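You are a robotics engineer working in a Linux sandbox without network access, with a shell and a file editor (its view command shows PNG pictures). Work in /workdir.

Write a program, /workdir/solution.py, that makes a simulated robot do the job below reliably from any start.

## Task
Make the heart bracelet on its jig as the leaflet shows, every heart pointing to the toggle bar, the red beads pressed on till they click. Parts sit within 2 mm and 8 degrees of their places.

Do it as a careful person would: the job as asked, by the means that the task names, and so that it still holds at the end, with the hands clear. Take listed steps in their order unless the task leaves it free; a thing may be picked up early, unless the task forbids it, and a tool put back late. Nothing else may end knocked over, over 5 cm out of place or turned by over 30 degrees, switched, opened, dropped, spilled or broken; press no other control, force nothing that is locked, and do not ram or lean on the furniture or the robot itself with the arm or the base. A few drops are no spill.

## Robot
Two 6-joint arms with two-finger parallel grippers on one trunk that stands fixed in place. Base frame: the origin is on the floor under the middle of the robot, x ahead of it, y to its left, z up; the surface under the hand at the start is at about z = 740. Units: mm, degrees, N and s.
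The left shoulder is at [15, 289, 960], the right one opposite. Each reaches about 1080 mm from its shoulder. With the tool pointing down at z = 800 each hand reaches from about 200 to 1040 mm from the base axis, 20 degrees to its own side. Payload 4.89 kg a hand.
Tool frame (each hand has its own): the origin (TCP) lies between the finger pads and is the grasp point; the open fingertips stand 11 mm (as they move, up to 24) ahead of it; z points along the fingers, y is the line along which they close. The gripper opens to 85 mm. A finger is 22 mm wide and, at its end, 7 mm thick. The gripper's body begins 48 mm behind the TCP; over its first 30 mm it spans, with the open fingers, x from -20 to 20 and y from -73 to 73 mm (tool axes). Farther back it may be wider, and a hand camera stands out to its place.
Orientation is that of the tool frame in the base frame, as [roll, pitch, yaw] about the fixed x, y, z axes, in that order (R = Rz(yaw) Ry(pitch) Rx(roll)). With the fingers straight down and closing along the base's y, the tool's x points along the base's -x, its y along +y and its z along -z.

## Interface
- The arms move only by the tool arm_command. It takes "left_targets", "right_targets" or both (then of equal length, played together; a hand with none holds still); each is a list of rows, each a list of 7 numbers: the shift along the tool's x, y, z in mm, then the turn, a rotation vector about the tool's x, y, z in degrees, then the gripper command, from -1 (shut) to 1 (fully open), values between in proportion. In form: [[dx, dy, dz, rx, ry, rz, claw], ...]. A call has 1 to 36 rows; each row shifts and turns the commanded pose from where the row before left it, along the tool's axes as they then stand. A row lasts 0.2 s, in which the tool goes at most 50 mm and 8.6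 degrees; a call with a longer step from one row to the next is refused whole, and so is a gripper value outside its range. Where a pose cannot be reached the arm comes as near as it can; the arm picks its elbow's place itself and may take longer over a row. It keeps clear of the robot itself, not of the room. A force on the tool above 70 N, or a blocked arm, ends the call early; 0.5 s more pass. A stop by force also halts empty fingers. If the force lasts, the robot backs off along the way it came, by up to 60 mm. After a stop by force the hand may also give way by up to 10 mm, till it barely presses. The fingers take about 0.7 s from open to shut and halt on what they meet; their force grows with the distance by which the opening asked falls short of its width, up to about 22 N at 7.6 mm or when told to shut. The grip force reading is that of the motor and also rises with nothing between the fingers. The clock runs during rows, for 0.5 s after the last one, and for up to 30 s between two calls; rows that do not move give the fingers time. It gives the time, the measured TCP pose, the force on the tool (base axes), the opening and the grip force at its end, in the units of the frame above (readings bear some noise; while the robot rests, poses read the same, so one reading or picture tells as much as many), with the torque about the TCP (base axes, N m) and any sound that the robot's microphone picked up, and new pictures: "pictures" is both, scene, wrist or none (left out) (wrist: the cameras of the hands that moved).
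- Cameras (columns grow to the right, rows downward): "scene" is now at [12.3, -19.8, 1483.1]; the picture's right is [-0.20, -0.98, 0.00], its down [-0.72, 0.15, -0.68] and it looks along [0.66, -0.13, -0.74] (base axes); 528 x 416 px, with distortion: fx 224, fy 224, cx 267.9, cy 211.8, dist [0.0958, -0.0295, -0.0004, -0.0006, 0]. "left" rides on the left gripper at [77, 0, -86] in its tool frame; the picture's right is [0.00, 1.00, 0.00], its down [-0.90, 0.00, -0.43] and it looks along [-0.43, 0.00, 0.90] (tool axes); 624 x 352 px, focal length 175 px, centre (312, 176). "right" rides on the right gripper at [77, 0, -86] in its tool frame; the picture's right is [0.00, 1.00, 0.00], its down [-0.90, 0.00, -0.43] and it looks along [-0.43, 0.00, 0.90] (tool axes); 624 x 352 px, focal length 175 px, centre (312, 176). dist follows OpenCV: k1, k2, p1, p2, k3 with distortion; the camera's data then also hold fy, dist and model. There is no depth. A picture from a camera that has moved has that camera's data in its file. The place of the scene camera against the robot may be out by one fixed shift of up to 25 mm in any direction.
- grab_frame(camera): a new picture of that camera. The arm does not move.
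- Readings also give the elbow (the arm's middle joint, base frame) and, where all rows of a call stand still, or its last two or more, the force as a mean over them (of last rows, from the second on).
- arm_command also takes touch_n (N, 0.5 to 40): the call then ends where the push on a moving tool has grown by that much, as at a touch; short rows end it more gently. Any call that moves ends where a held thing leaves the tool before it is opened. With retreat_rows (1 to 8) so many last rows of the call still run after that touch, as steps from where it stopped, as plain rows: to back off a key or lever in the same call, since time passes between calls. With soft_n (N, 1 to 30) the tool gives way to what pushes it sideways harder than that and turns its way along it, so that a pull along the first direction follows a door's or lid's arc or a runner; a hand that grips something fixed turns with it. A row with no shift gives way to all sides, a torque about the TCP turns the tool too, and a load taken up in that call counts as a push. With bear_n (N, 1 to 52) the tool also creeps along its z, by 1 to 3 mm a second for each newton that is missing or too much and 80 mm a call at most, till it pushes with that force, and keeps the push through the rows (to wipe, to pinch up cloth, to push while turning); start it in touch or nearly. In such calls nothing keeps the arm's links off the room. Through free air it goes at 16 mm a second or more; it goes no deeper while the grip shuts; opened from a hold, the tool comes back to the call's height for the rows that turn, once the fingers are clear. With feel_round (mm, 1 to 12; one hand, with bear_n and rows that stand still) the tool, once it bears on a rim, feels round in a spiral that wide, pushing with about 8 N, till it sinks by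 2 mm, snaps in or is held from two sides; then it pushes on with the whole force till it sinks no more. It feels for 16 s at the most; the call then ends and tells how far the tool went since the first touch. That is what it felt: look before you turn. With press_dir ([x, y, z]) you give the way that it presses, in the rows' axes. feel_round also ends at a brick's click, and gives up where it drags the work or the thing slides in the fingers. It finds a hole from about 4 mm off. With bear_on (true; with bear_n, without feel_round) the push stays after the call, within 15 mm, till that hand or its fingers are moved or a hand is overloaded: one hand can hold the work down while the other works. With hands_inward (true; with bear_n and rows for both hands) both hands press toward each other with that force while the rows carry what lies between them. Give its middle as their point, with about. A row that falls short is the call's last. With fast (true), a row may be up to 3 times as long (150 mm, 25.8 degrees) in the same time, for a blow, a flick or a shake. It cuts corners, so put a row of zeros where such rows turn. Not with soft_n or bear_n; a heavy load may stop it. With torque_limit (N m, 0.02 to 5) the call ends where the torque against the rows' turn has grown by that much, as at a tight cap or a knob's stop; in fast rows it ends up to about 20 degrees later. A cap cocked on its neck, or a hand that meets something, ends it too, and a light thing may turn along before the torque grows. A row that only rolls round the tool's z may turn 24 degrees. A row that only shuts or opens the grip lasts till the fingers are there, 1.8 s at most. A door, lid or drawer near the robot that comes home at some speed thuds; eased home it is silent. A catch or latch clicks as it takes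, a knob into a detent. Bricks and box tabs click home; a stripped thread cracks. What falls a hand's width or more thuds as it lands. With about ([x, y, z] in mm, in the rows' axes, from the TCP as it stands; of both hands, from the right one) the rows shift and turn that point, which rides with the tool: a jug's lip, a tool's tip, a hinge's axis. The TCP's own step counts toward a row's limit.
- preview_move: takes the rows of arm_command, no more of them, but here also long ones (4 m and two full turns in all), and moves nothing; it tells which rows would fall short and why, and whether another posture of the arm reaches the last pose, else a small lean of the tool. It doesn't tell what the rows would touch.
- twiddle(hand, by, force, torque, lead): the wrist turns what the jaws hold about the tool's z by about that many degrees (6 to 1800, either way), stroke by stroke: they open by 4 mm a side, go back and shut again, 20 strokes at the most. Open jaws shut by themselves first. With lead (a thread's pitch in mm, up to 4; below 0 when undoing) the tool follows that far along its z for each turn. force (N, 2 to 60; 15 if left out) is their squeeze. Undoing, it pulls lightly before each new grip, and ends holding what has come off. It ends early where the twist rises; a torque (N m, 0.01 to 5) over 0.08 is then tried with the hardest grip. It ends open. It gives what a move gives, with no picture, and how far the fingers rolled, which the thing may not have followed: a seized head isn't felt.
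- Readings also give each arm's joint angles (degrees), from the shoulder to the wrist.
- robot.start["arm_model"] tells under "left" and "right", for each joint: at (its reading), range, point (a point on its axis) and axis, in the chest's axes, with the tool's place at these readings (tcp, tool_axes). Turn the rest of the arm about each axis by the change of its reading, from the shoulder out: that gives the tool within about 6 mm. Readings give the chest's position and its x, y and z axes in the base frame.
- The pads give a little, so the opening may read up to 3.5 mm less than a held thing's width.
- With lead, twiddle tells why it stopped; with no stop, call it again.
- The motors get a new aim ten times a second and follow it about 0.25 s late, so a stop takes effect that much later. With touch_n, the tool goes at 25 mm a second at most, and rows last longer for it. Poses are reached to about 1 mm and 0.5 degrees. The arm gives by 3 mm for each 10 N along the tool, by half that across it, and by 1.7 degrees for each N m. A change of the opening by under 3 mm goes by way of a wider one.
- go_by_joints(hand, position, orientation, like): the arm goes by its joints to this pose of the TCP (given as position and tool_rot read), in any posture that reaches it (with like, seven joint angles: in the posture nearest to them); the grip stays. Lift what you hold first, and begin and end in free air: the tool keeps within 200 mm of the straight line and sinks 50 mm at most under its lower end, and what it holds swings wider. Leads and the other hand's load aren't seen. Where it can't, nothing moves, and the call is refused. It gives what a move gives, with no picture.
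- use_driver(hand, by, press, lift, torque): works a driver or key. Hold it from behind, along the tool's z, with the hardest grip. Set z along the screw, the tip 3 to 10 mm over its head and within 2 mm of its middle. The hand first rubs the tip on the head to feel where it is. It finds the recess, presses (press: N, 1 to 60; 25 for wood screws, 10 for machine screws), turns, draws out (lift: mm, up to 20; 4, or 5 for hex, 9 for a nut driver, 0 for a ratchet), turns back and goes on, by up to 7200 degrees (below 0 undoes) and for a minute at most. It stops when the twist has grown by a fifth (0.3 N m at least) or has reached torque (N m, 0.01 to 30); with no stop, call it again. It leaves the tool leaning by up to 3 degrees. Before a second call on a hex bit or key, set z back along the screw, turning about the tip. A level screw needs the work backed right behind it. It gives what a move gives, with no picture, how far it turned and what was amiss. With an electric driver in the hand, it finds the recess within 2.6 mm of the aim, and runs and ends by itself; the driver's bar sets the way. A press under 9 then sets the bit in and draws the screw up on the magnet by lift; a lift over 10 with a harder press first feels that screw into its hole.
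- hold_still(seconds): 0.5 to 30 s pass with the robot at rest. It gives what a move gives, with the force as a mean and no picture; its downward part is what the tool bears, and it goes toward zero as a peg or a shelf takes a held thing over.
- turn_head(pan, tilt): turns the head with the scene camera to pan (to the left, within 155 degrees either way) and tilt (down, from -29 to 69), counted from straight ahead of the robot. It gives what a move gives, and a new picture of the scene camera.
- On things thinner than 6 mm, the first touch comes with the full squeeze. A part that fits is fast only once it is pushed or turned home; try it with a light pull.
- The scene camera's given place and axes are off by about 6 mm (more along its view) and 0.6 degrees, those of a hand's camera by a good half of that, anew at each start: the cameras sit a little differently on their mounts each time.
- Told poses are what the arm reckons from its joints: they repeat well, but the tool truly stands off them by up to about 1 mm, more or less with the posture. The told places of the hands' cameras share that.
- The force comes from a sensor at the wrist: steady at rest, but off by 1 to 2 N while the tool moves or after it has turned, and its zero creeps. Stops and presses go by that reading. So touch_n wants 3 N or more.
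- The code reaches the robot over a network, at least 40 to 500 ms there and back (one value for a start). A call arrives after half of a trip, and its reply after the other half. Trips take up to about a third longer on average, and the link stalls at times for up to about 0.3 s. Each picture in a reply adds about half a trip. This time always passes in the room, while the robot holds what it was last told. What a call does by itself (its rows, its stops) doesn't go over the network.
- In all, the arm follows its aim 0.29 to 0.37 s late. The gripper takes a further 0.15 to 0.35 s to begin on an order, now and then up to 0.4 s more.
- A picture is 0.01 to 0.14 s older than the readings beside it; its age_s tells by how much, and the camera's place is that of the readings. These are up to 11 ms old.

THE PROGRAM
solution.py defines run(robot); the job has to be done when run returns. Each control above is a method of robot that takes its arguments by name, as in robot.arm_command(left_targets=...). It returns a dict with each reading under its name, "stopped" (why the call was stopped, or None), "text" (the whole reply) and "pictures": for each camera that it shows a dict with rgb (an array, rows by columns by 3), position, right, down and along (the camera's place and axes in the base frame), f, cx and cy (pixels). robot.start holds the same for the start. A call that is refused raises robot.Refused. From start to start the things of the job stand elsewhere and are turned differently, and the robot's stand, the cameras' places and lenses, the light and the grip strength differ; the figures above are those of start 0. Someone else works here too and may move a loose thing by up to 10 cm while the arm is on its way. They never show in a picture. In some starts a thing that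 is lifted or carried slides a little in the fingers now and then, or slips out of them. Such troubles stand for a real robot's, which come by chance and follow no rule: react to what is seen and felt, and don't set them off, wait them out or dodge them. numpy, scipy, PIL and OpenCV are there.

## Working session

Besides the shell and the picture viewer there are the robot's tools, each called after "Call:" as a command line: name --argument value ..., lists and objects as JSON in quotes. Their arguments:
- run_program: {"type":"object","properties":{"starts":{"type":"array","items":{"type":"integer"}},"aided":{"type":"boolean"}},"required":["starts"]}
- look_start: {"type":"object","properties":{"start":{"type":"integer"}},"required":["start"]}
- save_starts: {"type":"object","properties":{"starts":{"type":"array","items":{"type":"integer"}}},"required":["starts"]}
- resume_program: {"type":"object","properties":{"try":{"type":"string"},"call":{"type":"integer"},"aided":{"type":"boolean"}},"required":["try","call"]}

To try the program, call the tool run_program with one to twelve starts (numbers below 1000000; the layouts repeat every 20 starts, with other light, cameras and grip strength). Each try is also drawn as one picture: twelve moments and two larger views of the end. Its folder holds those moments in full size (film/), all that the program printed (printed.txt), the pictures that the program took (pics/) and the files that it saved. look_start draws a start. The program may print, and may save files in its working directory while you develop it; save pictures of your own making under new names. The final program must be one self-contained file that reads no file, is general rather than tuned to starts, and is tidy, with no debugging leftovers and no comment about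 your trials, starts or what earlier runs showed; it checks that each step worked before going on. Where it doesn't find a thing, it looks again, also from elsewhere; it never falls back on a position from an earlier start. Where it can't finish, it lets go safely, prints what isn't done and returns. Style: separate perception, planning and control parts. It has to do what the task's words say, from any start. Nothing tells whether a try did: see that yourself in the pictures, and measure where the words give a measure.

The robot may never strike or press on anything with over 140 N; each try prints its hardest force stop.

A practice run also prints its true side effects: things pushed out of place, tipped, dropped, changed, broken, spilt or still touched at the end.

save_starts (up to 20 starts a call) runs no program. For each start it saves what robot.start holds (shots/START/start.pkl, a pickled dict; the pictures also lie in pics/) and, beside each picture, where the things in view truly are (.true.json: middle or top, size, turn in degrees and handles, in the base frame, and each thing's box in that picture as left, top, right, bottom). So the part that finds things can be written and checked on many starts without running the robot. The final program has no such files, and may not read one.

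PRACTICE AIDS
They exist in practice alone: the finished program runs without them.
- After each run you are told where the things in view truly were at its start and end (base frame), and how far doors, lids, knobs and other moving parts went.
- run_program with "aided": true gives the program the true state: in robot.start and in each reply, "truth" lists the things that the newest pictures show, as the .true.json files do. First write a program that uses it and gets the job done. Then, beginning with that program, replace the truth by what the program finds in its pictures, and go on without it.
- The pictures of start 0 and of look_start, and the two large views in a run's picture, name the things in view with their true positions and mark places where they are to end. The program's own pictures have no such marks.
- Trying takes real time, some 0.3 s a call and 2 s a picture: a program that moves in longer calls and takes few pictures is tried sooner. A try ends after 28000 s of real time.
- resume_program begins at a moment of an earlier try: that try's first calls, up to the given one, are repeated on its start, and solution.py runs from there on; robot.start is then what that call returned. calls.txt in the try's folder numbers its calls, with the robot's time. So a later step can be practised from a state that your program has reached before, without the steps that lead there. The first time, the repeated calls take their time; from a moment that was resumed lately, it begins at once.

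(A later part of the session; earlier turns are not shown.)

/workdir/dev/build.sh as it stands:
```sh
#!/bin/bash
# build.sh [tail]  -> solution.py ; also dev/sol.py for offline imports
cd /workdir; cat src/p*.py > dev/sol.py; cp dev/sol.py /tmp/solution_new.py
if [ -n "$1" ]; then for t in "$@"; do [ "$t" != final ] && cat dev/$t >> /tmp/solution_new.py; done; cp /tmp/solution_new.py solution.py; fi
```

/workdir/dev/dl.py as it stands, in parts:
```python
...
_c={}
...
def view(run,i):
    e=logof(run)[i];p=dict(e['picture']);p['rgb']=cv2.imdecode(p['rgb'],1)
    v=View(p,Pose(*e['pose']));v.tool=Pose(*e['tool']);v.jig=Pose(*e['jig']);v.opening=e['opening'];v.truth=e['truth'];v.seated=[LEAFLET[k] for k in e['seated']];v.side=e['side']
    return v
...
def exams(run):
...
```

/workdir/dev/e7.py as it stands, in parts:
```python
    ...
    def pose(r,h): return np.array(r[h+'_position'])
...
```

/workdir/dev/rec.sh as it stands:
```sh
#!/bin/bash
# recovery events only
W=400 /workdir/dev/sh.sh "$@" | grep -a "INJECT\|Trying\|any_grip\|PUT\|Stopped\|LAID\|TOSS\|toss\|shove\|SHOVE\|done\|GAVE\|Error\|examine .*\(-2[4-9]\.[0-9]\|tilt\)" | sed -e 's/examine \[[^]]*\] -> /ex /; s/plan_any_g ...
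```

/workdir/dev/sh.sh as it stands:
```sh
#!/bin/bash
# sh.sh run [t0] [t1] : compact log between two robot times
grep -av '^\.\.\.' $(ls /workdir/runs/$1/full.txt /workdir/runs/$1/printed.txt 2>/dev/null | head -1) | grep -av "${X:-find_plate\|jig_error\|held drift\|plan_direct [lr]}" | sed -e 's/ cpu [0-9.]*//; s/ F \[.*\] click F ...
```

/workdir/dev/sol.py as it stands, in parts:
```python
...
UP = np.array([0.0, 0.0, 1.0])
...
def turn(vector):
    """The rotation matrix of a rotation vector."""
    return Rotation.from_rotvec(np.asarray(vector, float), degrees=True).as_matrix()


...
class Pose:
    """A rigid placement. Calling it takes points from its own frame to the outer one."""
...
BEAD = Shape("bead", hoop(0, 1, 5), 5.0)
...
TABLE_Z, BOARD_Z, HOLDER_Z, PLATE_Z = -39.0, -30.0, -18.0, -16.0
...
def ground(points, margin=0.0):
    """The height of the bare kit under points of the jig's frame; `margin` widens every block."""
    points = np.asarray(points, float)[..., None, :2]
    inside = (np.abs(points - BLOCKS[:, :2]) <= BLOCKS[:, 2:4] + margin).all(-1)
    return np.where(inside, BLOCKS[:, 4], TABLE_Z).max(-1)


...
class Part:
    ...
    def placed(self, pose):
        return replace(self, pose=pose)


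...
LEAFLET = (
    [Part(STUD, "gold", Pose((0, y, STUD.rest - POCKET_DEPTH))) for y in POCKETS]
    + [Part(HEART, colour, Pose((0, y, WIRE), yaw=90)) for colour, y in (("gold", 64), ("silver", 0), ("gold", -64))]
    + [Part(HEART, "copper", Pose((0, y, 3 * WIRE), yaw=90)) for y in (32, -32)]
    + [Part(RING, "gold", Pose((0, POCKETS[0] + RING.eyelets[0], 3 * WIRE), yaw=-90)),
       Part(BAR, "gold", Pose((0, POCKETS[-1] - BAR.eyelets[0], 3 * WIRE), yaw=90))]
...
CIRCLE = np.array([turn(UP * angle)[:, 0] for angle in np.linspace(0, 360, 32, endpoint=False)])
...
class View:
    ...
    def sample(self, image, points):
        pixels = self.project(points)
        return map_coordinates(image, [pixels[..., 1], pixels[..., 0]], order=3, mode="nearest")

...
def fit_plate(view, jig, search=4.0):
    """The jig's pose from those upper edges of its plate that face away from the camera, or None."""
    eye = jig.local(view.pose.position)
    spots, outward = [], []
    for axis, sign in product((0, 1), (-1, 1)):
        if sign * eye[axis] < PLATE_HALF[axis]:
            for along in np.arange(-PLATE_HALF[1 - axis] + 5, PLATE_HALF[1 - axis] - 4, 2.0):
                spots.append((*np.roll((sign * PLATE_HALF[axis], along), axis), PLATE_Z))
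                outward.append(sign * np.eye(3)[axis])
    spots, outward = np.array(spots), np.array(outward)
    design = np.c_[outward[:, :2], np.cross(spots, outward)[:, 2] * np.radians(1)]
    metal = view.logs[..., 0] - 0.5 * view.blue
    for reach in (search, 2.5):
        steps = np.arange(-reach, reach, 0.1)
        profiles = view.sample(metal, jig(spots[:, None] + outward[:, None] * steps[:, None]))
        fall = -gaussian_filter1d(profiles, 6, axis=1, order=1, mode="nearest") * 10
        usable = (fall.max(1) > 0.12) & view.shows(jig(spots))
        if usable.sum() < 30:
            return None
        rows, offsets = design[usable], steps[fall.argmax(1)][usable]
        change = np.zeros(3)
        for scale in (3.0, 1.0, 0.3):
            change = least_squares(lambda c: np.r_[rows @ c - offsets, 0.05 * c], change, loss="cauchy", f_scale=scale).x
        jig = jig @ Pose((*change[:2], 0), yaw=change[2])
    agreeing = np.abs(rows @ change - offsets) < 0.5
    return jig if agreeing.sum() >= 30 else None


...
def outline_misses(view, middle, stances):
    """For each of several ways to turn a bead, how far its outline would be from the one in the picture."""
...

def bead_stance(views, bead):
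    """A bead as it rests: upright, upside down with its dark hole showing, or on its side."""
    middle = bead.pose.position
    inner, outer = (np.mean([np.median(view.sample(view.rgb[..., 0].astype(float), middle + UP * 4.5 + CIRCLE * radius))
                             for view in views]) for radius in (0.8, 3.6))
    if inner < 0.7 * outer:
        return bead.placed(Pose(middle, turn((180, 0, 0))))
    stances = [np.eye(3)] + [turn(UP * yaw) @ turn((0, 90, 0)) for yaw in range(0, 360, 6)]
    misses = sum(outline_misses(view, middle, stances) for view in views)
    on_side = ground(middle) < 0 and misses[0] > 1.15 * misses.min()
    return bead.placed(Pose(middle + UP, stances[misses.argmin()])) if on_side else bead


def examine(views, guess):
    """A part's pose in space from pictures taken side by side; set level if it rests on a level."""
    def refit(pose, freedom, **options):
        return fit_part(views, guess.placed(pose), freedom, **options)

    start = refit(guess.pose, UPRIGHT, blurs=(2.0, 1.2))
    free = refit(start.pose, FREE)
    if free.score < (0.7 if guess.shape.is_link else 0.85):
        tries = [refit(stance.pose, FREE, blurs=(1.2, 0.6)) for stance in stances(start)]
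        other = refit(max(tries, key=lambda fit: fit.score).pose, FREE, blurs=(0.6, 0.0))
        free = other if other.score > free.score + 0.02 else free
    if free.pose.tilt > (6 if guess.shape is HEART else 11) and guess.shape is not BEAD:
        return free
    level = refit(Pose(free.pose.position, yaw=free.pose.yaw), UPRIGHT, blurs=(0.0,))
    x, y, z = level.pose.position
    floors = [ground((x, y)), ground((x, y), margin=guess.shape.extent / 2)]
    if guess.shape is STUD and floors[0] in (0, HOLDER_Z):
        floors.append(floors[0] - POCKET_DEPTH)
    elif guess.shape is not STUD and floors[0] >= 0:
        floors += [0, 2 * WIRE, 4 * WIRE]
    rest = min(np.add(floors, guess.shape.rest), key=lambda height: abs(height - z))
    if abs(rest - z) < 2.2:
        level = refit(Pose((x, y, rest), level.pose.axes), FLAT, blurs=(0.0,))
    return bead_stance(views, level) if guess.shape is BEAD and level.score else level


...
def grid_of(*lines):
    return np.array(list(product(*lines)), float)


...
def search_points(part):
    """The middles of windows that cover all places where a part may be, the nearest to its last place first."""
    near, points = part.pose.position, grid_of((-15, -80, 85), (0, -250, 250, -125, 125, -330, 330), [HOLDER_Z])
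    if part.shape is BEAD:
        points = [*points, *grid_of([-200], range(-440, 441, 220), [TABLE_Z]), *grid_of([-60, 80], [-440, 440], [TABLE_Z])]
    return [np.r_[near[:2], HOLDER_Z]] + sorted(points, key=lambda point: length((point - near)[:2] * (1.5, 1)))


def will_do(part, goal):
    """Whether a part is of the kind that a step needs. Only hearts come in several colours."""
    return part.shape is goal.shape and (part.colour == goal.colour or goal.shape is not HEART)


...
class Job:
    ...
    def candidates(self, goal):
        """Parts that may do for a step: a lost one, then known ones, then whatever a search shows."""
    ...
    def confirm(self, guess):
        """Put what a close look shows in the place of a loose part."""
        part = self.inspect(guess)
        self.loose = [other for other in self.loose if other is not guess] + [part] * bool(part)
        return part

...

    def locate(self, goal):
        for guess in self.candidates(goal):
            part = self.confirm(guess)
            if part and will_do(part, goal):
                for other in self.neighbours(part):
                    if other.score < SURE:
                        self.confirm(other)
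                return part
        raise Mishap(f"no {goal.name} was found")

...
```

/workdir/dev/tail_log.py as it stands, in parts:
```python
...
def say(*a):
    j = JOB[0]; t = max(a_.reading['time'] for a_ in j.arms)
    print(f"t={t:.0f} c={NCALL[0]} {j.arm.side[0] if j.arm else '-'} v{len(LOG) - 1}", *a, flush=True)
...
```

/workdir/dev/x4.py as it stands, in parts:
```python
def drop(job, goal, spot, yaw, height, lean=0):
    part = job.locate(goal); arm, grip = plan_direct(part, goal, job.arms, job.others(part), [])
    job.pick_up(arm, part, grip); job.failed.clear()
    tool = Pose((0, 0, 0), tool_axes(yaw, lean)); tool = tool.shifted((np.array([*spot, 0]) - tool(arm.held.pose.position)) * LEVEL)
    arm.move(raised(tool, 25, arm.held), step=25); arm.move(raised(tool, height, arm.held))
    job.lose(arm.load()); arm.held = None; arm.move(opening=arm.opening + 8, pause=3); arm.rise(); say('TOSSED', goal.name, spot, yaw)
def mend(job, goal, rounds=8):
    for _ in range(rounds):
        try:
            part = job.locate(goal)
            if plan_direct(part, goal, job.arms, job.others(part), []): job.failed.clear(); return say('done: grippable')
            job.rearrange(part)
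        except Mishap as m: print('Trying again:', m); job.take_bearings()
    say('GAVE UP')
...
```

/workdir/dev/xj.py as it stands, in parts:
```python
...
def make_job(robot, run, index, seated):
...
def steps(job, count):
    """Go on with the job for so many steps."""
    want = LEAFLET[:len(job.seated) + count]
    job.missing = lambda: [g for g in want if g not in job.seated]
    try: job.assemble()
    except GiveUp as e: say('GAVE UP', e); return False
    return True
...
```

View /workdir/pics/a.png

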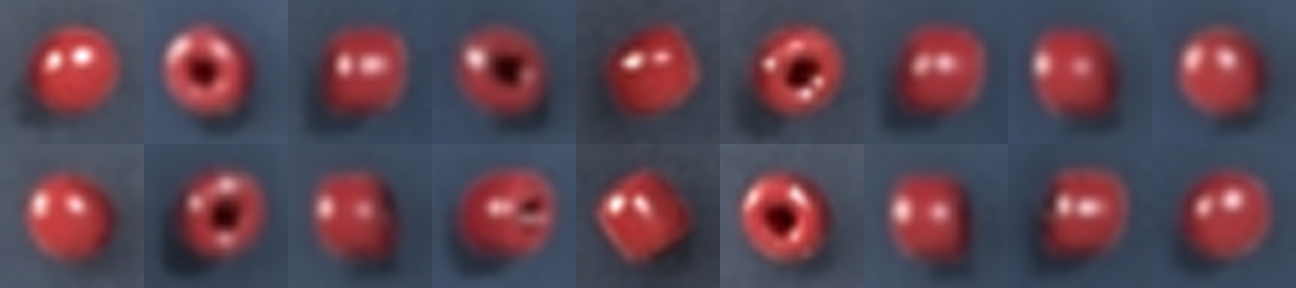

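```bash
cd /workdir; cat > dev/b10.py <<'EOF'
from dl import *
import glob
UPT=[turn((180,0,0))]+[turn(UP*yaw)@turn((0,145,0)) for yaw in range(0,360,20)]
def ratios(views,middle):
    def shade(points): return np.mean([np.median(v.sample(v.rgb[...,0].astype(float),middle+points)) for v in views])
    outer=shade(UP*4.5+CIRCLE*3.6)
    return np.array([shade((CIRCLE*0.8-UP*4.5)@a.T) for a in UPT])/outer
rows=[]
for d in sorted(glob.glob('/workdir/runs/03[4-7]*'))+sorted(glob.glob('/workdir/runs/02[6-9]*')):
    run=d.split('/')[-1]
    if not os.path.exists(d+'/log.pkl'): continue
    try: ex=[e for e in exams(run) if e[2].shape is BEAD and e[2].score>0.65 and e[3]]
    except Exception as e: print(run,e); continue
    for i,g,r,t in ex:
        vs=[view(run,i-1),view(run,i)]
        q=ratios(vs,r.pose.position-UP*(1 if abs(r.pose.position[2]+24)<.1 else 0)); rows.append((t[2],q[0],q[1:].min(),run,i,r.pose.position[2]))
    _=__import__('dl')._c.pop(run,None)
up=np.array([r[1:3] for r in rows if r[0]<5]); print(len(up),up.min(0),np.percentile(up,5,axis=0))
for r in rows:
    if r[0]>=5 or r[2]<0.8: print(r[0],round(r[1],2),round(r[2],2),r[3:])
EOF
cd dev; python b10.py
```

```text
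114 [1.01 0.88] [1.02 0.89]
180 0.4 0.76 ('037_start50', 9, np.float64(-25.0))
90 1.12 0.97 ('037_start50', 12, np.float64(-24.0))
145 0.94 0.55 ('037_start50', 15, np.float64(-25.0))
145 0.9 0.56 ('037_start50', 17, np.float64(-25.0))
86 1.09 1.02 ('037_start50', 20, np.float64(-24.0))
180 0.34 0.79 ('037_start50', 23, np.float64(-25.0))
86 1.07 0.96 ('037_start50', 26, np.float64(-24.0))
180 0.34 0.72 ('037_start50', 29, np.float64(-25.0))
86 1.06 0.94 ('037_start50', 32, np.float64(-24.0))
86 1.06 0.92 ('027_start56', 7, np.float64(-25.0))
180 1.04 0.89 ('027_start56', 22, np.float64(-25.0))
90 1.05 0.9 ('028_start45', 15, np.float64(-25.0))
```

```bash
cd /workdir; python - <<'EOF'
p='src/p1_perception.py'; s=open(p).read()
def rep(a,b):
    global s
    assert s.count(a)==1,(s.count(a),a); s=s.replace(a,b)
a=s.index('def bead_stance'); b=s.index('def examine')
s=s[:a]+'''def bead_stance(views, bead):
    """A bead as it rests: upright, upturned with its dark hole showing, or on its side."""
    def brightness(points):
        return np.mean([np.median(view.sample(view.rgb[..., 0].astype(float), middle + points)) for view in views])

    middle = bead.pose.position
    upturned = [turn((180, 0, 0))] + [turn(UP * yaw) @ turn((0, 145, 0)) for yaw in range(0, 360, 20)]
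    holes = [brightness((CIRCLE * 0.8 - UP * 4.5) @ axes.T) for axes in upturned]
    if min(holes) < 0.7 * brightness(CIRCLE * 3.6 + UP * 4.5):
        return bead.placed(Pose(middle, upturned[np.argmin(holes)]))
    stances = [np.eye(3)] + [turn(UP * yaw) @ turn((0, 90, 0)) for yaw in range(0, 360, 6)]
    misses = sum(outline_misses(view, middle, stances) for view in views)
    on_side = ground(middle) < 0 and misses[0] > 1.15 * misses.min()
    return bead.placed(Pose(middle + UP, stances[misses.argmin()])) if on_side else bead


def facing_as_before(part, before):
    """The two ends of a bead on its side look alike, so it is taken to face as it did when it was let go."""
    if part.shape is BEAD and 50 < part.tilt < 130 and part.pose.axes[:, 2] @ before.pose.axes[:, 2] < -0.5:
        return part.pose @ Pose(axes=turn((180, 0, 0)))
    return part.pose


'''+s[b:]
rep('''            change = least_squares(lambda c: np.r_[rows @ c - offsets, 0.05 * c], change, loss="cauchy", f_scale=scale).x
''','''            change = least_squares(lambda guess: np.r_[rows @ guess - offsets, 0.05 * guess], change,
                                   loss="cauchy", f_scale=scale).x
''')
open(p,'w').write(s)
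p='src/p2_planning.py'; s=open(p).read()
rep('''        points = [*points, *grid_of([-200], range(-440, 441, 220), [TABLE_Z]), *grid_of([-60, 80], [-440, 440], [TABLE_Z])]
''','''        points = np.vstack([points, grid_of([-200], range(-440, 441, 220), [TABLE_Z]),
                            grid_of([-60, 80], [-440, 440], [TABLE_Z])])
''')
open(p,'w').write(s)
p='src/p3_control.py'; s=open(p).read()
rep('''    def locate(self, goal):
        for guess in self.candidates(goal):
            part = self.confirm(guess)
            if part and will_do(part, goal):
''','''    def locate(self, goal):
        before = self.lost or goal
        for guess in self.candidates(goal):
            part = self.confirm(guess)
            if part and will_do(part, goal):
                part.pose = facing_as_before(part, before)
''')
open(p,'w').write(s)
EOF
cat > dev/x5.py <<'EOF'
CASES = [(13, (-60, 0), 0, 21), (15, (-20, -200), 0, 21), (14, (-75, 30), 40, 30), (12, (-52, -40), -26, -10), (11, (-20, 195), 70, -10)]
EOF
dev/build.sh tail_log.py xj.py x4.py x5.py; awk 'length>120{print FILENAME": "FNR}' src/*.py; python -m pyflakes dev/sol.py 2>&1 | head
```

```text
python3.13: No module named pyflakes
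```

Call:
resume_program --try "026_start50" --call 36 --aided true

```text
start 50: the program ran to its end; ended at 981 s after 355 calls; force stops 0; side effects: none; picture: runs/038_start50/film.png
truly, at the start (base frame, mm): gold heart link middle [815.0, 355.0, 762.0], turned -180.0 degrees; copper heart link middle [815.0, 295.0, 762.0], turned -180.0 degrees; silver heart link middle [815.0, 235.0, 762.0], turned -180.0 degrees; copper heart link middle [735.0, 325.0, 762.0], turned -180.0 degrees; gold heart link middle [735.0, 265.0, 762.0], turned -180.0 degrees; toggle bar middle [737.0, 205.0, 762.0], turned -180.0 degrees
truly, at the end (base frame, mm): gold heart link middle [815.0, 355.0, 762.0], turned -180.0 degrees; copper heart link middle [815.0, 295.0, 762.0], turned 180.0 degrees; silver heart link middle [815.0, 235.0, 762.0], turned -180.0 degrees; copper heart link middle [735.0, 325.0, 762.0], turned -180.0 degrees; gold heart link middle [735.0, 265.0, 762.0], turned -180.0 degrees; toggle bar middle [714.0, 45.0, 750.0], turned -160.0 degrees; toggle ring middle [695.0, 161.0, 750.0], turned -90.0 degrees; cap bead middle [689.0, 111.0, 755.0], turned -129.0 degrees; cap bead middle [815.0, -126.0, 766.0], turned -90.0 degrees; bracelet jig middle [790.0, 70.0, 765.0], turned -90.0 degrees; work board middle [800.0, 70.0, 750.0], turned -90.0 degrees; teal t-shirt middle [637.0, -720.0, 762.0], its own corners (two of the hem, then the upper outer ends) [[587.0, -743.0, 743.0], [641.0, -714.0, 742.0], [670.0, -782.0, 741.0], [593.0, -605.0, 741.0]], the middle of its top edge [682.0, -685.0, 742.0], 22% lying open; leaflet middle [1070.0, 70.0, 873.0], turned -90.0 degrees
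8 retries;  5 l v116 END cpu 163 seated 0
```

```bash
cd /workdir; W=190 dev/rec.sh 038_start50 | head -90
```

```text
t=101 r TOSSED bead (-60, 0) 0
t=107 r ex [bead -60.1,-0.7,-25.0 yaw 7.3 s0.86] truth [-60.3 -0.2 -25.1] yaw -91.0
t=107 r done: grippable
t=110 r ex [bead -59.9,-0.7,-25.0 yaw 4.9 s0.87] truth [-60.3 -0.2 -25.1] yaw -91.0
t=137 l TOSSED bead (-20, -200) 0
t=150 r ex [bead -16.5,-180.1,-25.0 yaw 0.0 tilt 180 s0.86] truth [ -16.9 -179.4 -25.2] yaw 54.0 tilt 180
t=150 r any left [ -21.47 -180.09 -4.4 ] [-0. 0.] w12.0 o21.0 bite 3.4 ov 6.0 floor False
t=181 l PUT DOWN [bead -94.6,-0.1,-22.7 yaw 90.6 tilt 118 s0.86] [ 90. -62.]
t=189 l ex [bead -93.3,4.5,-24.0 yaw 84.0 tilt 90 s0.85] truth [-93. 4.1 -24.3] yaw -179.0 tilt 86
t=189 l any left [-93.83 -0.52 -3.4 ] [84. 0.] w12.0 o21.0 bite 3.4 ov 6.0 floor False
t=220 l PUT DOWN [bead -95.0,-0.3,-23.2 yaw -89.8 tilt 28 s0.85] [ 90. -62.]
t=227 l ex [bead -95.6,1.7,-25.0 yaw 2.6 s0.87] truth [-95. 2.1 -25.3] yaw -156.0
t=227 l done: grippable
t=230 l ex [bead -95.5,1.8,-25.0 yaw 3.8 s0.87] truth [-95. 2.1 -25.3] yaw -156.0
t=244 l TOSSED bead (-75, 30) 40
t=250 l ex [bead -101.8,41.3,-25.0 yaw 9.8 s0.84] truth [-100.9 41.2 -24.3] yaw -129.0 tilt 86
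t=250 l done: grippable
t=274 l TOSSED gold toggle bar (-52, -40) -26
t=279 l ex [gold toggle bar -53.5,-38.8,-28.9 yaw -25.3 s0.88] truth [-53.1 -37.9 -29.3] yaw 155.0
t=279 l any left [-69.83 -31.12 -5.67] [-25. 46.] w24.0 o33.0 bite 2.0 ov -0.4 floor True
t=305 l PUT DOWN [gold toggle bar -95.4,-45.3,-28.6 yaw -0.2 s0.88] [-0. 46.]
t=311 l ex [gold toggle bar -94.9,-44.9,-28.9 yaw 3.2 s0.89] truth [-95.1 -44.9 -29.3] yaw -177.0
t=311 l any left [-101.65 -52.33 -9.28] [-117. -62.] w26.9 o35.9 bite 2.3 ov -0.1 floor True
Trying again: the fingers missed the gold toggle bar
t=345 l ex [gold toggle bar -95.1,-41.9,-28.9 yaw -12.2 s0.88] truth [-95.1 -40.9 -29.3] yaw 168.0
t=345 l any left [-92.39 -28.51 -9.19] [ 78. -62.] w23.9 o32.9 bite 2.3 ov 0.0 floor True
t=373 l PUT DOWN [gold toggle bar -94.3,-45.1,-29.0 yaw -0.2 s0.88] [ 90. -62.]
t=381 l ex [gold toggle bar -94.6,-45.0,-28.9 yaw -0.4 s0.89] truth [-95.1 -43.9 -29.3] yaw 180.0
t=381 l any left [-94.73 -31.35 -9.19] [ 90. -62.] w23.9 o32.9 bite 2.3 ov 0.0 floor True
t=408 l PUT DOWN [gold toggle bar -94.8,-45.0,-28.8 yaw 0.1 s0.89] [ 90. -62.]
t=416 l ex [gold toggle bar -94.9,-45.1,-28.9 yaw 0.4 s0.88] truth [-95.1 -43.9 -29.3] yaw -180.0
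t=416 l any right [-95.04 -56.28 -7.43] [-90. -55.] w23.9 o32.9 bite 2.2 ov -0.2 floor True
t=454 r PUT DOWN [gold toggle bar -95.0,-45.0,-28.8 yaw -0.2 s0.88] [-90. -55.]
t=462 r ex [gold toggle bar -95.0,-44.4,-28.9 yaw 0.6 s0.90] truth [-95.4 -44.1 -29.1] yaw -179.0
t=462 r any right [-95.12 -55.53 -7.43] [-89. -55.] w23.9 o32.9 bite 2.2 ov -0.2 floor True
t=488 r PUT DOWN [gold toggle bar -95.4,-44.9,-28.9 yaw -0.0 s0.90] [-90. -55.]
t=496 r ex [gold toggle bar -94.9,-44.7,-28.9 yaw 1.0 s0.87] truth [-95.4 -44.1 -29.1] yaw -179.0
t=496 r any right [-94.97 -55.85 -7.43] [-89. -55.] w23.9 o32.9 bite 2.2 ov -0.2 floor True
Trying again: the fingers missed the gold toggle bar
t=527 r ex [gold toggle bar -86.8,-33.9,-28.9 yaw 19.6 s0.89] truth [-87.4 -34.1 -29.1] yaw -160.0
t=527 r any left [-90.8 -23.43 -7.43] [110. -55.] w23.9 o32.9 bite 2.2 ov -0.2 floor True
Trying again: the fingers missed the gold toggle bar
t=566 l GAVE UP
t=572 l ex [gold toggle bar -75.9,-24.9,-28.9 yaw 19.7 s0.89] truth [-76.1 -24.9 -29.3] yaw -160.0
t=715 l TOSSED gold toggle ring (-20, 195) 70
t=722 l ex [gold toggle ring -21.9,192.5,-28.9 yaw 69.4 s0.84] truth [-21.7 193. -29.2] yaw -110.0
t=722 l any left [-28.93 195.4 -5.79] [-21. 46.] w26.8 o35.8 bite 2.0 ov -0.4 floor True
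Trying again: the gold toggle ring slipped out of the fingers
t=754 l ex [gold toggle ring -14.9,210.9,-28.9 yaw 81.5 s0.87] truth [-14.6 212. -29.2] yaw -98.0
t=757 l ex [bead 33.1,211.2,-25.0 yaw 4.0 s0.00] truth [ 24.6 -196.1 -13.4] yaw -90.0
t=757 l any left [-11.1 219.99 -9.04] [ 71. -62.] w18.0 o27.0 bite 2.3 ov -0.1 floor True
Trying again: the fingers met something on their way to the gold toggle ring
t=786 l ex [gold toggle ring -14.9,210.9,-28.9 yaw 80.9 s0.86] truth [-14.6 212. -29.2] yaw -98.0
t=789 l ex [bead 37.7,227.8,-61.2 yaw -160.0 tilt 145 s0.37] truth [ 24.6 -196.1 -13.4] yaw -90.0
t=789 l any left [-11.07 219.83 -9.07] [ 71. -62.] w18.0 o27.0 bite 2.4 ov -0.1 floor True
Trying again: the fingers missed the gold toggle ring
t=822 l ex [gold toggle ring -15.8,211.4,-28.9 yaw 79.8 s0.87] truth [-15.6 212. -29.2] yaw -99.0
t=822 l any left [-11.76 220.36 -9.07] [ 70. -62.] w18.0 o27.0 bite 2.3 ov -0.0 floor True
Trying again: the fingers missed the gold toggle ring
t=855 l ex [gold toggle ring -17.3,212.8,-28.9 yaw 80.7 s0.88] truth [-16.6 214. -29.2] yaw -99.0
t=855 l any left [-13.39 221.82 -9.04] [ 71. -62.] w18.0 o27.0 bite 2.3 ov -0.1 floor True
Trying again: the fingers met something on their way to the gold toggle ring
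t=886 l ex [gold toggle ring -17.3,213.0,-28.9 yaw 80.2 s0.87] truth [-16.6 214. -29.2] yaw -99.0
t=886 l any left [-19.94 204.76 -4.4 ] [65. 38.] w18.0 o27.0 bite 1.7 ov -0.6 floor True
t=915 l PUT DOWN [gold toggle ring -94.7,90.5,-29.1 yaw 105.1 s0.87] [90. 38.]
t=923 l ex [gold toggle ring -94.9,90.2,-28.9 yaw 105.4 s0.85] truth [-94.9 91.1 -29.2] yaw -74.0
t=923 l any left [-92.51 72.46 -9.07] [-85. -62.] w18.0 o27.0 bite 2.3 ov -0.0 floor True
t=948 l PUT DOWN [gold toggle ring -94.4,89.4,-28.8 yaw 100.0 s0.85] [-90. -62.]
t=956 l ex [gold toggle ring -94.5,89.6,-28.9 yaw 100.4 s0.88] truth [-93.9 90.1 -29.2] yaw -80.0
t=956 l any left [-91.28 71.86 -9.07] [-80. -62.] w18.0 o27.0 bite 2.3 ov 0.0 floor True
t=981 l PUT DOWN [gold toggle ring -95.0,90.0,-28.9 yaw 89.8 s0.88] [-90. -62.]
t=981 l GAVE UP
```

```bash
cd /workdir; cat > dev/b11.py <<'EOF'
from dl import *
import glob
ST=[np.eye(3)] + [turn(UP * yaw) @ turn((0, 90, 0)) for yaw in range(0, 360, 6)]
up=[]
for d in sorted(glob.glob('/workdir/runs/03[4-8]*'))+sorted(glob.glob('/workdir/runs/02[6-9]*')):
    run=d.split('/')[-1]
    if not os.path.exists(d+'/log.pkl'): continue
    ex=[e for e in exams(run) if e[2].shape is BEAD and e[2].score>0.65 and e[3]]
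    for i,g,r,t in ex:
        vs=[view(run,i-1),view(run,i)]; m=r.pose.position-UP*(1 if abs(r.pose.position[2]+24)<.1 else 0)
        ms=sum(outline_misses(v,m,ST) for v in vs)
        if m[2]<-20 and t[2]<100: print(run,i,t[2],m.round(),f'{ms[0]:.3f} {ms[1:].min():.3f} ratio {ms[0]/ms[1:].min():.2f} yaw {6*ms[1:].argmin()} truth {t[1]} z {t[0][2]}')
        elif t[2]<5 and m[2]<0: up.append(ms[0]/ms[1:].min())
    __import__('dl')._c.pop(run,None)
print(np.percentile(up,[50,90,99,100]),len(up))
EOF
cd dev; python b11.py; grep -an "toggle ring" ../runs/035_start154/full.txt | head -5 | cut -c1-150; grep -a "register\|examine" ../runs/035_start154/full.txt | cut -c1-60 | sed -n 20,34p
```

```text
037_start50 4 0 [-95. -60. -25.] 0.213 0.402 ratio 0.53 yaw 276 truth -91.0 z -25.1
037_start50 6 0 [-95. -60. -25.] 0.177 0.378 ratio 0.47 yaw 270 truth -91.0 z -25.1
037_start50 12 90 [-95.   4. -25.] 0.518 0.305 ratio 1.70 yaw 90 truth -178.0 z -24.3
037_start50 20 86 [ -12. -191.  -25.] 0.422 0.337 ratio 1.25 yaw 210 truth 119.0 z -24.2
037_start50 26 86 [-91.   3. -25.] 0.426 0.313 ratio 1.36 yaw 84 truth 175.0 z -24.3
037_start50 32 86 [-95.  42. -25.] 0.554 0.349 ratio 1.59 yaw 84 truth -171.0 z -24.3
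037_start50 35 0 [-95.  42. -25.] 0.271 0.415 ratio 0.65 yaw 72 truth -113.0 z -25.3
037_start50 37 0 [-95.  42. -25.] 0.271 0.391 ratio 0.69 yaw 72 truth -113.0 z -25.3
037_start50 45 0 [ -94. -200.  -25.] 0.260 0.415 ratio 0.63 yaw 234 truth -117.0 z -25.4
038_start50 4 0 [-60.  -1. -25.] 0.276 0.363 ratio 0.76 yaw 264 truth -91.0 z -25.1
038_start50 6 0 [-60.  -1. -25.] 0.176 0.424 ratio 0.41 yaw 282 truth -91.0 z -25.1
038_start50 12 86 [-93.   4. -25.] 0.464 0.305 ratio 1.52 yaw 90 truth -179.0 z -24.3
038_start50 15 0 [-96.   2. -25.] 0.237 0.394 ratio 0.60 yaw 84 truth -156.0 z -25.3
038_start50 17 0 [-96.   2. -25.] 0.226 0.370 ratio 0.61 yaw 84 truth -156.0 z -25.3
038_start50 20 86 [-102.   41.  -25.] 0.379 0.332 ratio 1.14 yaw 324 truth -129.0 z -24.3
027_start56 7 86 [-93. -48. -25.] 0.519 0.348 ratio 1.49 yaw 84 truth -3.0 z -24.0
028_start45 15 90 [-101.   53.  -25.] 0.480 0.249 ratio 1.93 yaw 90 truth 4.0 z -24.4
[0.5  0.68 0.79 0.85] 106grep: ../runs/035_start154/full.txt: No such file or directory
grep: ../runs/035_start154/full.txt: No such file or directory
```

```bash
cd /workdir; python - <<'EOF'
p='src/p1_perception.py'; s=open(p).read()
a="    on_side = ground(middle) < 0 and misses[0] > 1.15 * misses.min()\n"
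assert a in s
s=s.replace(a,"    on_side = ground(middle) < 0 and misses[0] > misses.min()\n")
open(p,'w').write(s)
EOF
ls runs/035_start154; grep -a "register\|examine" runs/035_start154/printed.txt | cut -c1-110 | sed -n 1,40p; grep -ac Trying runs/035_start154/printed.txt
```

```text
calls.txt
film
film.png
log.pkl
pics
printed.txt
solution.py
t=37 c=17 l v6 register [790.09  68.91 780.3 ] 0.00 0.04 cpu 1.5
t=83 c=36 r v14 register [790.29  69.85 779.35] -0.20 0.02 cpu 1.4
t=90 c=39 r v17 examine [gold stud -54.6,-160.6,-17.0 yaw -0.3 tilt 0 s0.93] -> [gold stud -54.7,-160.1,-19.0 
t=126 c=57 l v21 examine [gold stud 0.0,80.0,-1.0 yaw 0.0 tilt 0 s1.00] -> [gold stud -0.1,79.9,-1.0 yaw 2.1 t
t=138 c=61 r v23 examine [gold stud -54.6,-196.2,-17.0 yaw -1.8 tilt 0 s0.93] -> [gold stud -54.7,-196.0,-19.0
t=174 c=80 l v27 examine [gold stud 0.0,48.0,-1.0 yaw 0.0 tilt 0 s1.00] -> [gold stud -0.3,48.0,-1.0 yaw 2.1 t
t=186 c=84 r v29 examine [gold stud -54.5,-231.8,-17.0 yaw 0.3 tilt 0 s0.93] -> [gold stud -54.5,-232.2,-19.0 
t=222 c=102 l v33 examine [gold stud 0.0,16.0,-1.0 yaw 0.0 tilt 0 s1.00] -> [gold stud 0.1,15.9,-1.0 yaw -6.7 
t=233 c=106 r v35 examine [gold stud -54.5,-267.5,-17.0 yaw -2.2 tilt 0 s0.94] -> [gold stud -54.3,-268.0,-19.
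t=271 c=125 l v39 examine [gold stud 0.0,-16.0,-1.0 yaw 0.0 tilt 0 s1.00] -> [gold stud -0.1,-16.0,-1.0 yaw 0.
t=281 c=128 r v41 examine [gold stud -54.4,-303.1,-17.0 yaw -0.5 tilt 0 s0.93] -> [gold stud -54.4,-304.2,-19.
t=326 c=150 l v45 examine [gold stud 0.0,-48.0,-1.0 yaw 0.0 tilt 0 s1.00] -> [gold stud -0.5,-48.4,-1.0 yaw 0.
t=338 c=153 r v47 examine [gold stud -54.3,-338.8,-17.0 yaw -1.6 tilt 0 s0.92] -> [gold stud -54.3,-340.0,-19.
t=366 c=169 r v51 examine [gold stud 0.0,-80.0,-1.0 yaw 0.0 tilt 0 s1.00] -> [gold stud 0.1,-80.0,-1.0 yaw 3.7
t=378 c=173 l v53 examine [gold heart 25.5,284.7,-16.9 yaw 0.3 tilt 0 s0.81] -> [gold heart 25.4,284.9,-16.9 y
t=411 c=191 l v58 examine [gold heart 0.0,64.0,1.1 yaw 90.0 tilt 0 s1.00] -> [gold heart 0.0,64.2,1.1 yaw 89.7
t=417 c=195 l v60 examine [silver heart 25.1,164.9,-16.9 yaw 0.1 tilt 0 s0.77] -> [silver heart 25.1,164.8,-16
t=451 c=214 l v65 examine [silver heart 0.0,0.0,1.1 yaw 90.0 tilt 0 s1.00] -> [silver heart -0.1,-0.0,1.1 yaw 
t=458 c=218 l v67 examine [gold heart -54.8,194.9,-16.9 yaw -0.1 tilt 0 s0.87] -> [gold heart -54.5,194.9,-16.
t=497 c=241 l v72 examine [gold heart 0.0,-64.0,1.1 yaw 90.0 tilt 0 s1.00] -> [gold heart -0.1,-64.0,1.1 yaw 8
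t=502 c=244 l v74 examine [copper heart 25.3,224.8,-16.9 yaw -0.1 tilt 0 s0.78] -> [copper heart 25.5,224.9,-1
t=536 c=263 l v79 examine [copper heart 0.0,32.0,3.3 yaw 90.0 tilt 0 s1.00] -> [copper heart 0.5,32.1,3.3 yaw 
t=543 c=267 l v81 examine [copper heart -54.6,254.9,-16.9 yaw -0.2 tilt 0 s0.87] -> [copper heart -54.7,255.0,
t=578 c=287 l v86 examine [copper heart 0.0,-32.0,3.3 yaw 90.0 tilt 0 s1.00] -> [copper heart 0.1,-31.8,3.3 ya
t=585 c=290 l v88 examine [gold toggle ring -54.6,314.7,-16.9 yaw -0.7 tilt 0 s0.88] -> [gold toggle ring -54.
t=626 c=315 l v93 examine [gold toggle ring 0.0,89.0,3.3 yaw -90.0 tilt 0 s1.00] -> [gold toggle ring 0.1,88.6
t=632 c=319 l v95 examine [gold toggle bar -52.7,135.0,-16.9 yaw 0.2 tilt 0 s0.89] -> [gold toggle bar -52.5,1
t=674 c=340 r v100 examine [gold toggle bar 0.0,-87.0,3.3 yaw 90.0 tilt 0 s1.00] -> [gold toggle bar 0.3,-86.9
t=681 c=344 r v104 examine [red bead 25.0,-159.8,-13.0 yaw -0.0 tilt 0 s0.92] -> [red bead 25.0,-159.7,-13.0 y
t=716 c=363 r v108 examine [red bead 25.3,-195.8,-13.0 yaw -0.4 tilt 0 s0.92] -> [red bead 25.3,-195.5,-13.0 y
t=746 c=380 r v112 examine [red bead 25.3,-231.8,-13.0 yaw 0.9 tilt 0 s0.92] -> [red bead 25.5,-231.7,-13.0 ya
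t=782 c=401 r v116 examine [red bead 25.2,-267.6,-13.0 yaw 2.0 tilt 0 s0.91] -> [red bead 25.4,-267.7,-13.0 ya
t=815 c=420 r v120 examine [red bead 25.1,-303.5,-13.0 yaw 1.2 tilt 0 s0.91] -> [red bead 25.5,-303.9,-13.0 ya
t=848 c=437 r v124 examine [red bead 25.1,-339.3,-13.0 yaw -0.7 tilt 0 s0.90] -> [red bead 25.5,-339.6,-13.0 y
0
```

```bash
cd /workdir; cat > dev/x6.py <<'EOF'
def script(robot):
    job = make_job(robot, '035_start154', 86, 11)
    for k, spot, yaw, h in CASES:
        try: drop(job, LEAFLET[k], spot, yaw, h); mend(job, LEAFLET[k])
        except Exception as e: say('toss Error', repr(e))
    steps(job, 2)
CASES = [(11, (-95, 200), 10, 21), (12, (-95, 20), -30, 21), (11, (-52, 85), -40, 21), (12, (-30, -85), 50, 21)]
EOF
dev/build.sh tail_log.py xj.py x4.py x6.py
```

```text
(no output)
```

Call:
resume_program --try "035_start154" --call 287 --aided true

```text
start 154: the program ran to its end; ended at 2169 s after 660 calls; force stops 0; side effects: none; picture: runs/039_start154/film.png
truly, at the start (base frame, mm): gold heart link middle [815.0, 355.0, 762.0], turned -180.0 degrees; copper heart link middle [815.0, 295.0, 762.0], turned -180.0 degrees; silver heart link middle [815.0, 235.0, 762.0], turned -180.0 degrees; copper heart link middle [735.0, 325.0, 762.0], turned -180.0 degrees; gold heart link middle [735.0, 265.0, 762.0], turned -180.0 degrees; toggle bar middle [737.0, 205.0, 762.0], turned -180.0 degrees; toggle ring middle [735.0, 385.0, 762.0], turned 180.0 degrees; cap bead middle [815.0, -162.0, 766.0], turned -90.0 degrees; cap bead middle [815.0, -198.0, 766.0], turned -90.0 degrees; cap bead middle [815.0, -234.0, 766.0], turned -90.0 degrees; cap bead middle [815.0, -270.0, 766.0], turned -90.0 degrees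; bracelet jig middle [790.0, 70.0, 765.0], turned -90.0 degrees; work board middle [800.0, 70.0, 750.0], turned -90.0 degrees
truly, at the end (base frame, mm): link stud middle [790.0, 150.0, 783.0], turned -90.0 degrees; link stud middle [790.0, 118.0, 783.0], turned -90.0 degrees; link stud middle [790.0, 86.0, 783.0], turned -90.0 degrees; link stud middle [790.0, 54.0, 783.0], turned -90.0 degrees; link stud middle [790.0, 22.0, 783.0], turned -89.0 degrees; link stud middle [790.0, -10.0, 783.0], turned -89.0 degrees; gold heart link middle [790.0, 134.0, 780.0], turned -89.0 degrees; copper heart link middle [791.0, 102.0, 782.0], turned -90.0 degrees; silver heart link middle [790.0, 70.0, 780.0], turned -90.0 degrees; copper heart link middle [790.0, 38.0, 782.0], turned -90.0 degrees; gold heart link middle [790.0, 6.0, 780.0], turned -90.0 degrees; toggle bar middle [730.0, -22.0, 750.0], turned -12.0 degrees; toggle ring middle [695.0, 161.0, 750.0], turned -89.0 degrees; cap bead middle [815.0, -90.0, 766.0], turned -90.0 degrees; bracelet jig middle [790.0, 70.0, 765.0], turned -90.0 degrees; work board middle [800.0, 70.0, 750.0], turned -90.0 degrees
9 retries;  l v186 END cpu 287 seated 11
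```

```bash
cd /workdir; W=170 dev/rec.sh 039_start154 | grep -v "^t=[0-9]* . ex" | head -90
```

```text
t=599 l TOSSED gold toggle ring (-95, 200) 10
t=606 l any left [-112.45 194.78 -5.49] [10. 46.] w18.0 o27.0 bite 2.0 ov -0.4 floor True
Trying again: the fingers missed the gold toggle ring
t=640 l any left [-92.37 199.79 -9.07] [ 20. -62.] w18.0 o27.0 bite 2.3 ov -0.0 floor True
t=669 l PUT DOWN [gold toggle ring -95.1,90.3,-28.7 yaw 80.2 s0.85] [ 90. -62.]
t=679 l any left [-93.48 99.78 -9.07] [ 79. -62.] w18.0 o27.0 bite 2.3 ov 0.0 floor True
t=706 l PUT DOWN [gold toggle ring -94.9,90.0,-28.6 yaw 89.9 s0.88] [ 90. -62.]
t=716 l any left [-95.07 72.2 -9.07] [-90. -62.] w18.0 o27.0 bite 2.3 ov 0.0 floor True
t=745 l PUT DOWN [gold toggle ring -95.0,90.1,-28.9 yaw 90.1 s0.88] [-90. -62.]
t=755 l any left [-94.98 99.88 -9.07] [ 90. -62.] w18.0 o27.0 bite 2.3 ov 0.0 floor True
t=782 l PUT DOWN [gold toggle ring -94.9,89.9,-29.0 yaw 89.9 s0.87] [ 90. -62.]
t=792 l any left [-94.91 72.31 -9.07] [-89. -62.] w18.0 o27.0 bite 2.3 ov 0.0 floor True
t=820 l PUT DOWN [gold toggle ring -95.5,90.4,-29.0 yaw 89.9 s0.88] [-90. -62.]
t=830 l any left [-95.47 72.36 -9.07] [-90. -62.] w18.0 o27.0 bite 2.3 ov 0.0 floor True
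t=858 l PUT DOWN [gold toggle ring -94.4,90.4,-28.9 yaw 89.9 s0.87] [-90. -62.]
t=868 l any left [-94.08 100.33 -9.07] [ 87. -62.] w18.0 o27.0 bite 2.3 ov 0.0 floor True
t=897 l PUT DOWN [gold toggle ring -94.7,89.3,-28.6 yaw 90.2 s0.87] [ 91. -62.]
t=897 l GAVE UP
t=1026 l TOSSED gold toggle bar (-95, 20) -30
t=1033 l any left [-103.11 39.2 -9.19] [ 60. -62.] w23.9 o32.9 bite 2.3 ov 0.0 floor True
t=1062 l PUT DOWN [gold toggle bar -55.2,194.7,-16.5 yaw -0.2 s0.89] [ 90. -62.]
t=1072 l done: grippable
t=1078 l toss Error TypeError('cannot unpack non-iterable NoneType object')
t=1107 l TOSSED gold toggle bar (-30, -85) 50
t=1114 l any left [ -70.3 -106.99 -9.28] [-132. -62.] w26.9 o35.9 bite 2.3 ov -0.1 floor True
Trying again: the left arm fell short by 62 mm
t=1135 l any left [ -70.31 -107.12 -9.28] [-132. -62.] w26.9 o35.9 bite 2.3 ov -0.1 floor True
Trying again: the left arm fell short by 56 mm
t=1158 l any left [ -70.2 -107.16 -9.28] [-131. -62.] w26.9 o35.9 bite 2.3 ov -0.1 floor True
Trying again: the left arm fell short by 62 mm
t=1179 l any left [ -70.44 -107.09 -9.28] [-132. -62.] w26.9 o35.9 bite 2.3 ov -0.1 floor True
Trying again: the left arm fell short by 62 mm
t=1201 l any left [ -70.25 -107.21 -9.28] [-131. -62.] w26.9 o35.9 bite 2.3 ov -0.1 floor True
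Trying again: the left arm fell short by 62 mm
t=1222 l any left [ -70.23 -107.14 -9.28] [-131. -62.] w26.9 o35.9 bite 2.3 ov -0.1 floor True
Trying again: the left arm fell short by 56 mm
t=1245 l any left [ -70.46 -107.12 -9.28] [-132. -62.] w26.9 o35.9 bite 2.3 ov -0.1 floor True
Trying again: the left arm fell short by 62 mm
t=1265 l any left [ -70.25 -107.21 -9.28] [-132. -62.] w26.9 o35.9 bite 2.3 ov -0.1 floor True
Trying again: the left arm fell short by 61 mm
t=1278 l GAVE UP
t=1411 l any left [-94.05 100.07 -9.07] [ 88. -62.] w18.0 o27.0 bite 2.3 ov 0.0 floor True
t=1438 l PUT DOWN [gold toggle ring -95.1,89.7,-29.0 yaw 90.2 s0.88] [ 90. -62.]
t=1448 l any left [-94.83 71.65 -9.07] [-89. -62.] w18.0 o27.0 bite 2.3 ov 0.0 floor True
t=1480 l PUT DOWN [gold toggle ring -95.6,90.4,-28.8 yaw 90.0 s0.87] [-90. -62.]
t=1490 l any left [-94.95 72.53 -9.07] [-87. -62.] w18.0 o27.0 bite 2.3 ov 0.0 floor True
t=1518 l PUT DOWN [gold toggle ring -94.8,89.8,-29.0 yaw 90.0 s0.88] [-90. -62.]
t=1527 l any left [-94.88 99.29 -9.07] [ 90. -62.] w18.0 o27.0 bite 2.3 ov 0.0 floor True
t=1556 l PUT DOWN [gold toggle ring -94.5,89.9,-29.0 yaw 90.3 s0.89] [ 90. -62.]
t=1566 l any left [-94.48 72.46 -9.07] [-89. -62.] w18.0 o27.0 bite 2.3 ov 0.0 floor True
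t=1594 l PUT DOWN [gold toggle ring -94.7,90.7,-28.7 yaw 90.0 s0.88] [-90. -62.]
t=1603 l any left [-94.68 100.74 -9.07] [ 90. -62.] w18.0 o27.0 bite 2.3 ov 0.0 floor True
t=1631 l PUT DOWN [gold toggle ring -94.3,90.1,-28.8 yaw 90.0 s0.86] [ 90. -62.]
t=1640 l any left [-94.69 100.38 -9.07] [ 90. -62.] w18.0 o27.0 bite 2.3 ov 0.0 floor True
t=1668 l PUT DOWN [gold toggle ring -94.3,90.5,-28.9 yaw 90.3 s0.88] [ 90. -61.]
t=1677 l any left [-94.6 72.63 -9.07] [-90. -62.] w18.0 o27.0 bite 2.3 ov 0.0 floor True
t=1706 l PUT DOWN [gold toggle ring -94.8,89.8,-28.5 yaw 90.0 s0.88] [-90. -63.]
t=1716 l any left [-94.92 71.6 -9.07] [-90. -62.] w18.0 o27.0 bite 2.3 ov 0.0 floor True
t=1747 l PUT DOWN [gold toggle ring -94.8,90.2,-28.6 yaw 89.9 s0.88] [-90. -62.]
t=1756 l any left [-94.7 72.13 -9.07] [-90. -62.] w18.0 o27.0 bite 2.3 ov 0.0 floor True
t=1784 l PUT DOWN [gold toggle ring -94.9,90.9,-28.8 yaw 89.8 s0.87] [-90. -63.]
t=1793 l any left [-94.87 72.82 -9.07] [-90. -62.] w18.0 o27.0 bite 2.3 ov 0.0 floor True
t=1822 l PUT DOWN [gold toggle ring -94.4,90.5,-29.0 yaw 89.9 s0.88] [-90. -63.]
t=1832 l any left [-94.64 100.24 -9.07] [ 90. -62.] w18.0 o27.0 bite 2.3 ov 0.0 floor True
t=1861 l PUT DOWN [gold toggle ring -94.7,90.3,-28.7 yaw 90.0 s0.86] [ 90. -61.]
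t=1871 l any left [-94.63 100.36 -9.07] [ 89. -62.] w18.0 o27.0 bite 2.3 ov 0.0 floor True
t=1901 l PUT DOWN [gold toggle ring -94.8,89.6,-28.8 yaw 89.8 s0.87] [ 90. -61.]
t=1910 l any left [-94.66 99.41 -9.07] [ 90. -62.] w18.0 o27.0 bite 2.3 ov 0.0 floor True
t=1938 l PUT DOWN [gold toggle ring -94.1,89.5,-28.8 yaw 89.8 s0.88] [ 90. -61.]
t=1948 l any left [-94.06 72.39 -9.07] [-89. -62.] w18.0 o27.0 bite 2.3 ov 0.0 floor True
t=1980 l PUT DOWN [gold toggle ring -95.2,90.2,-29.0 yaw 90.2 s0.88] [-89. -63.]
t=1989 l any left [-95.51 99.9 -9.07] [ 90. -62.] w18.0 o27.0 bite 2.3 ov 0.0 floor True
t=2018 l PUT DOWN [gold toggle ring -95.0,90.7,-28.7 yaw 89.8 s0.88] [ 91. -61.]
t=2027 l any left [-94.36 101.16 -9.07] [ 88. -62.] w18.0 o27.0 bite 2.3 ov 0.0 floor True
t=2057 l PUT DOWN [gold toggle ring -95.0,90.5,-29.1 yaw 89.8 s0.88] [ 91. -61.]
t=2067 l any left [-95. 72.19 -9.07] [-90. -62.] w18.0 o27.0 bite 2.3 ov 0.0 floor True
t=2094 l PUT DOWN [gold toggle ring -94.8,90.4,-28.8 yaw 89.9 s0.88] [-89. -63.]
t=2104 l any left [-95.19 99.83 -9.07] [ 90. -62.] w18.0 o27.0 bite 2.3 ov 0.0 floor True
t=2131 l PUT DOWN [gold toggle ring -94.8,90.6,-29.0 yaw 90.1 s0.86] [ 91. -61.]
t=2140 l any left [-94.39 101.35 -9.07] [ 88. -62.] w18.0 o27.0 bite 2.3 ov 0.0 floor True
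t=2169 l PUT DOWN [gold toggle ring -95.1,90.2,-28.9 yaw 89.9 s0.87] [ 91. -61.]
t=2169 l GAVE UP the gold toggle ring could not be seated
```

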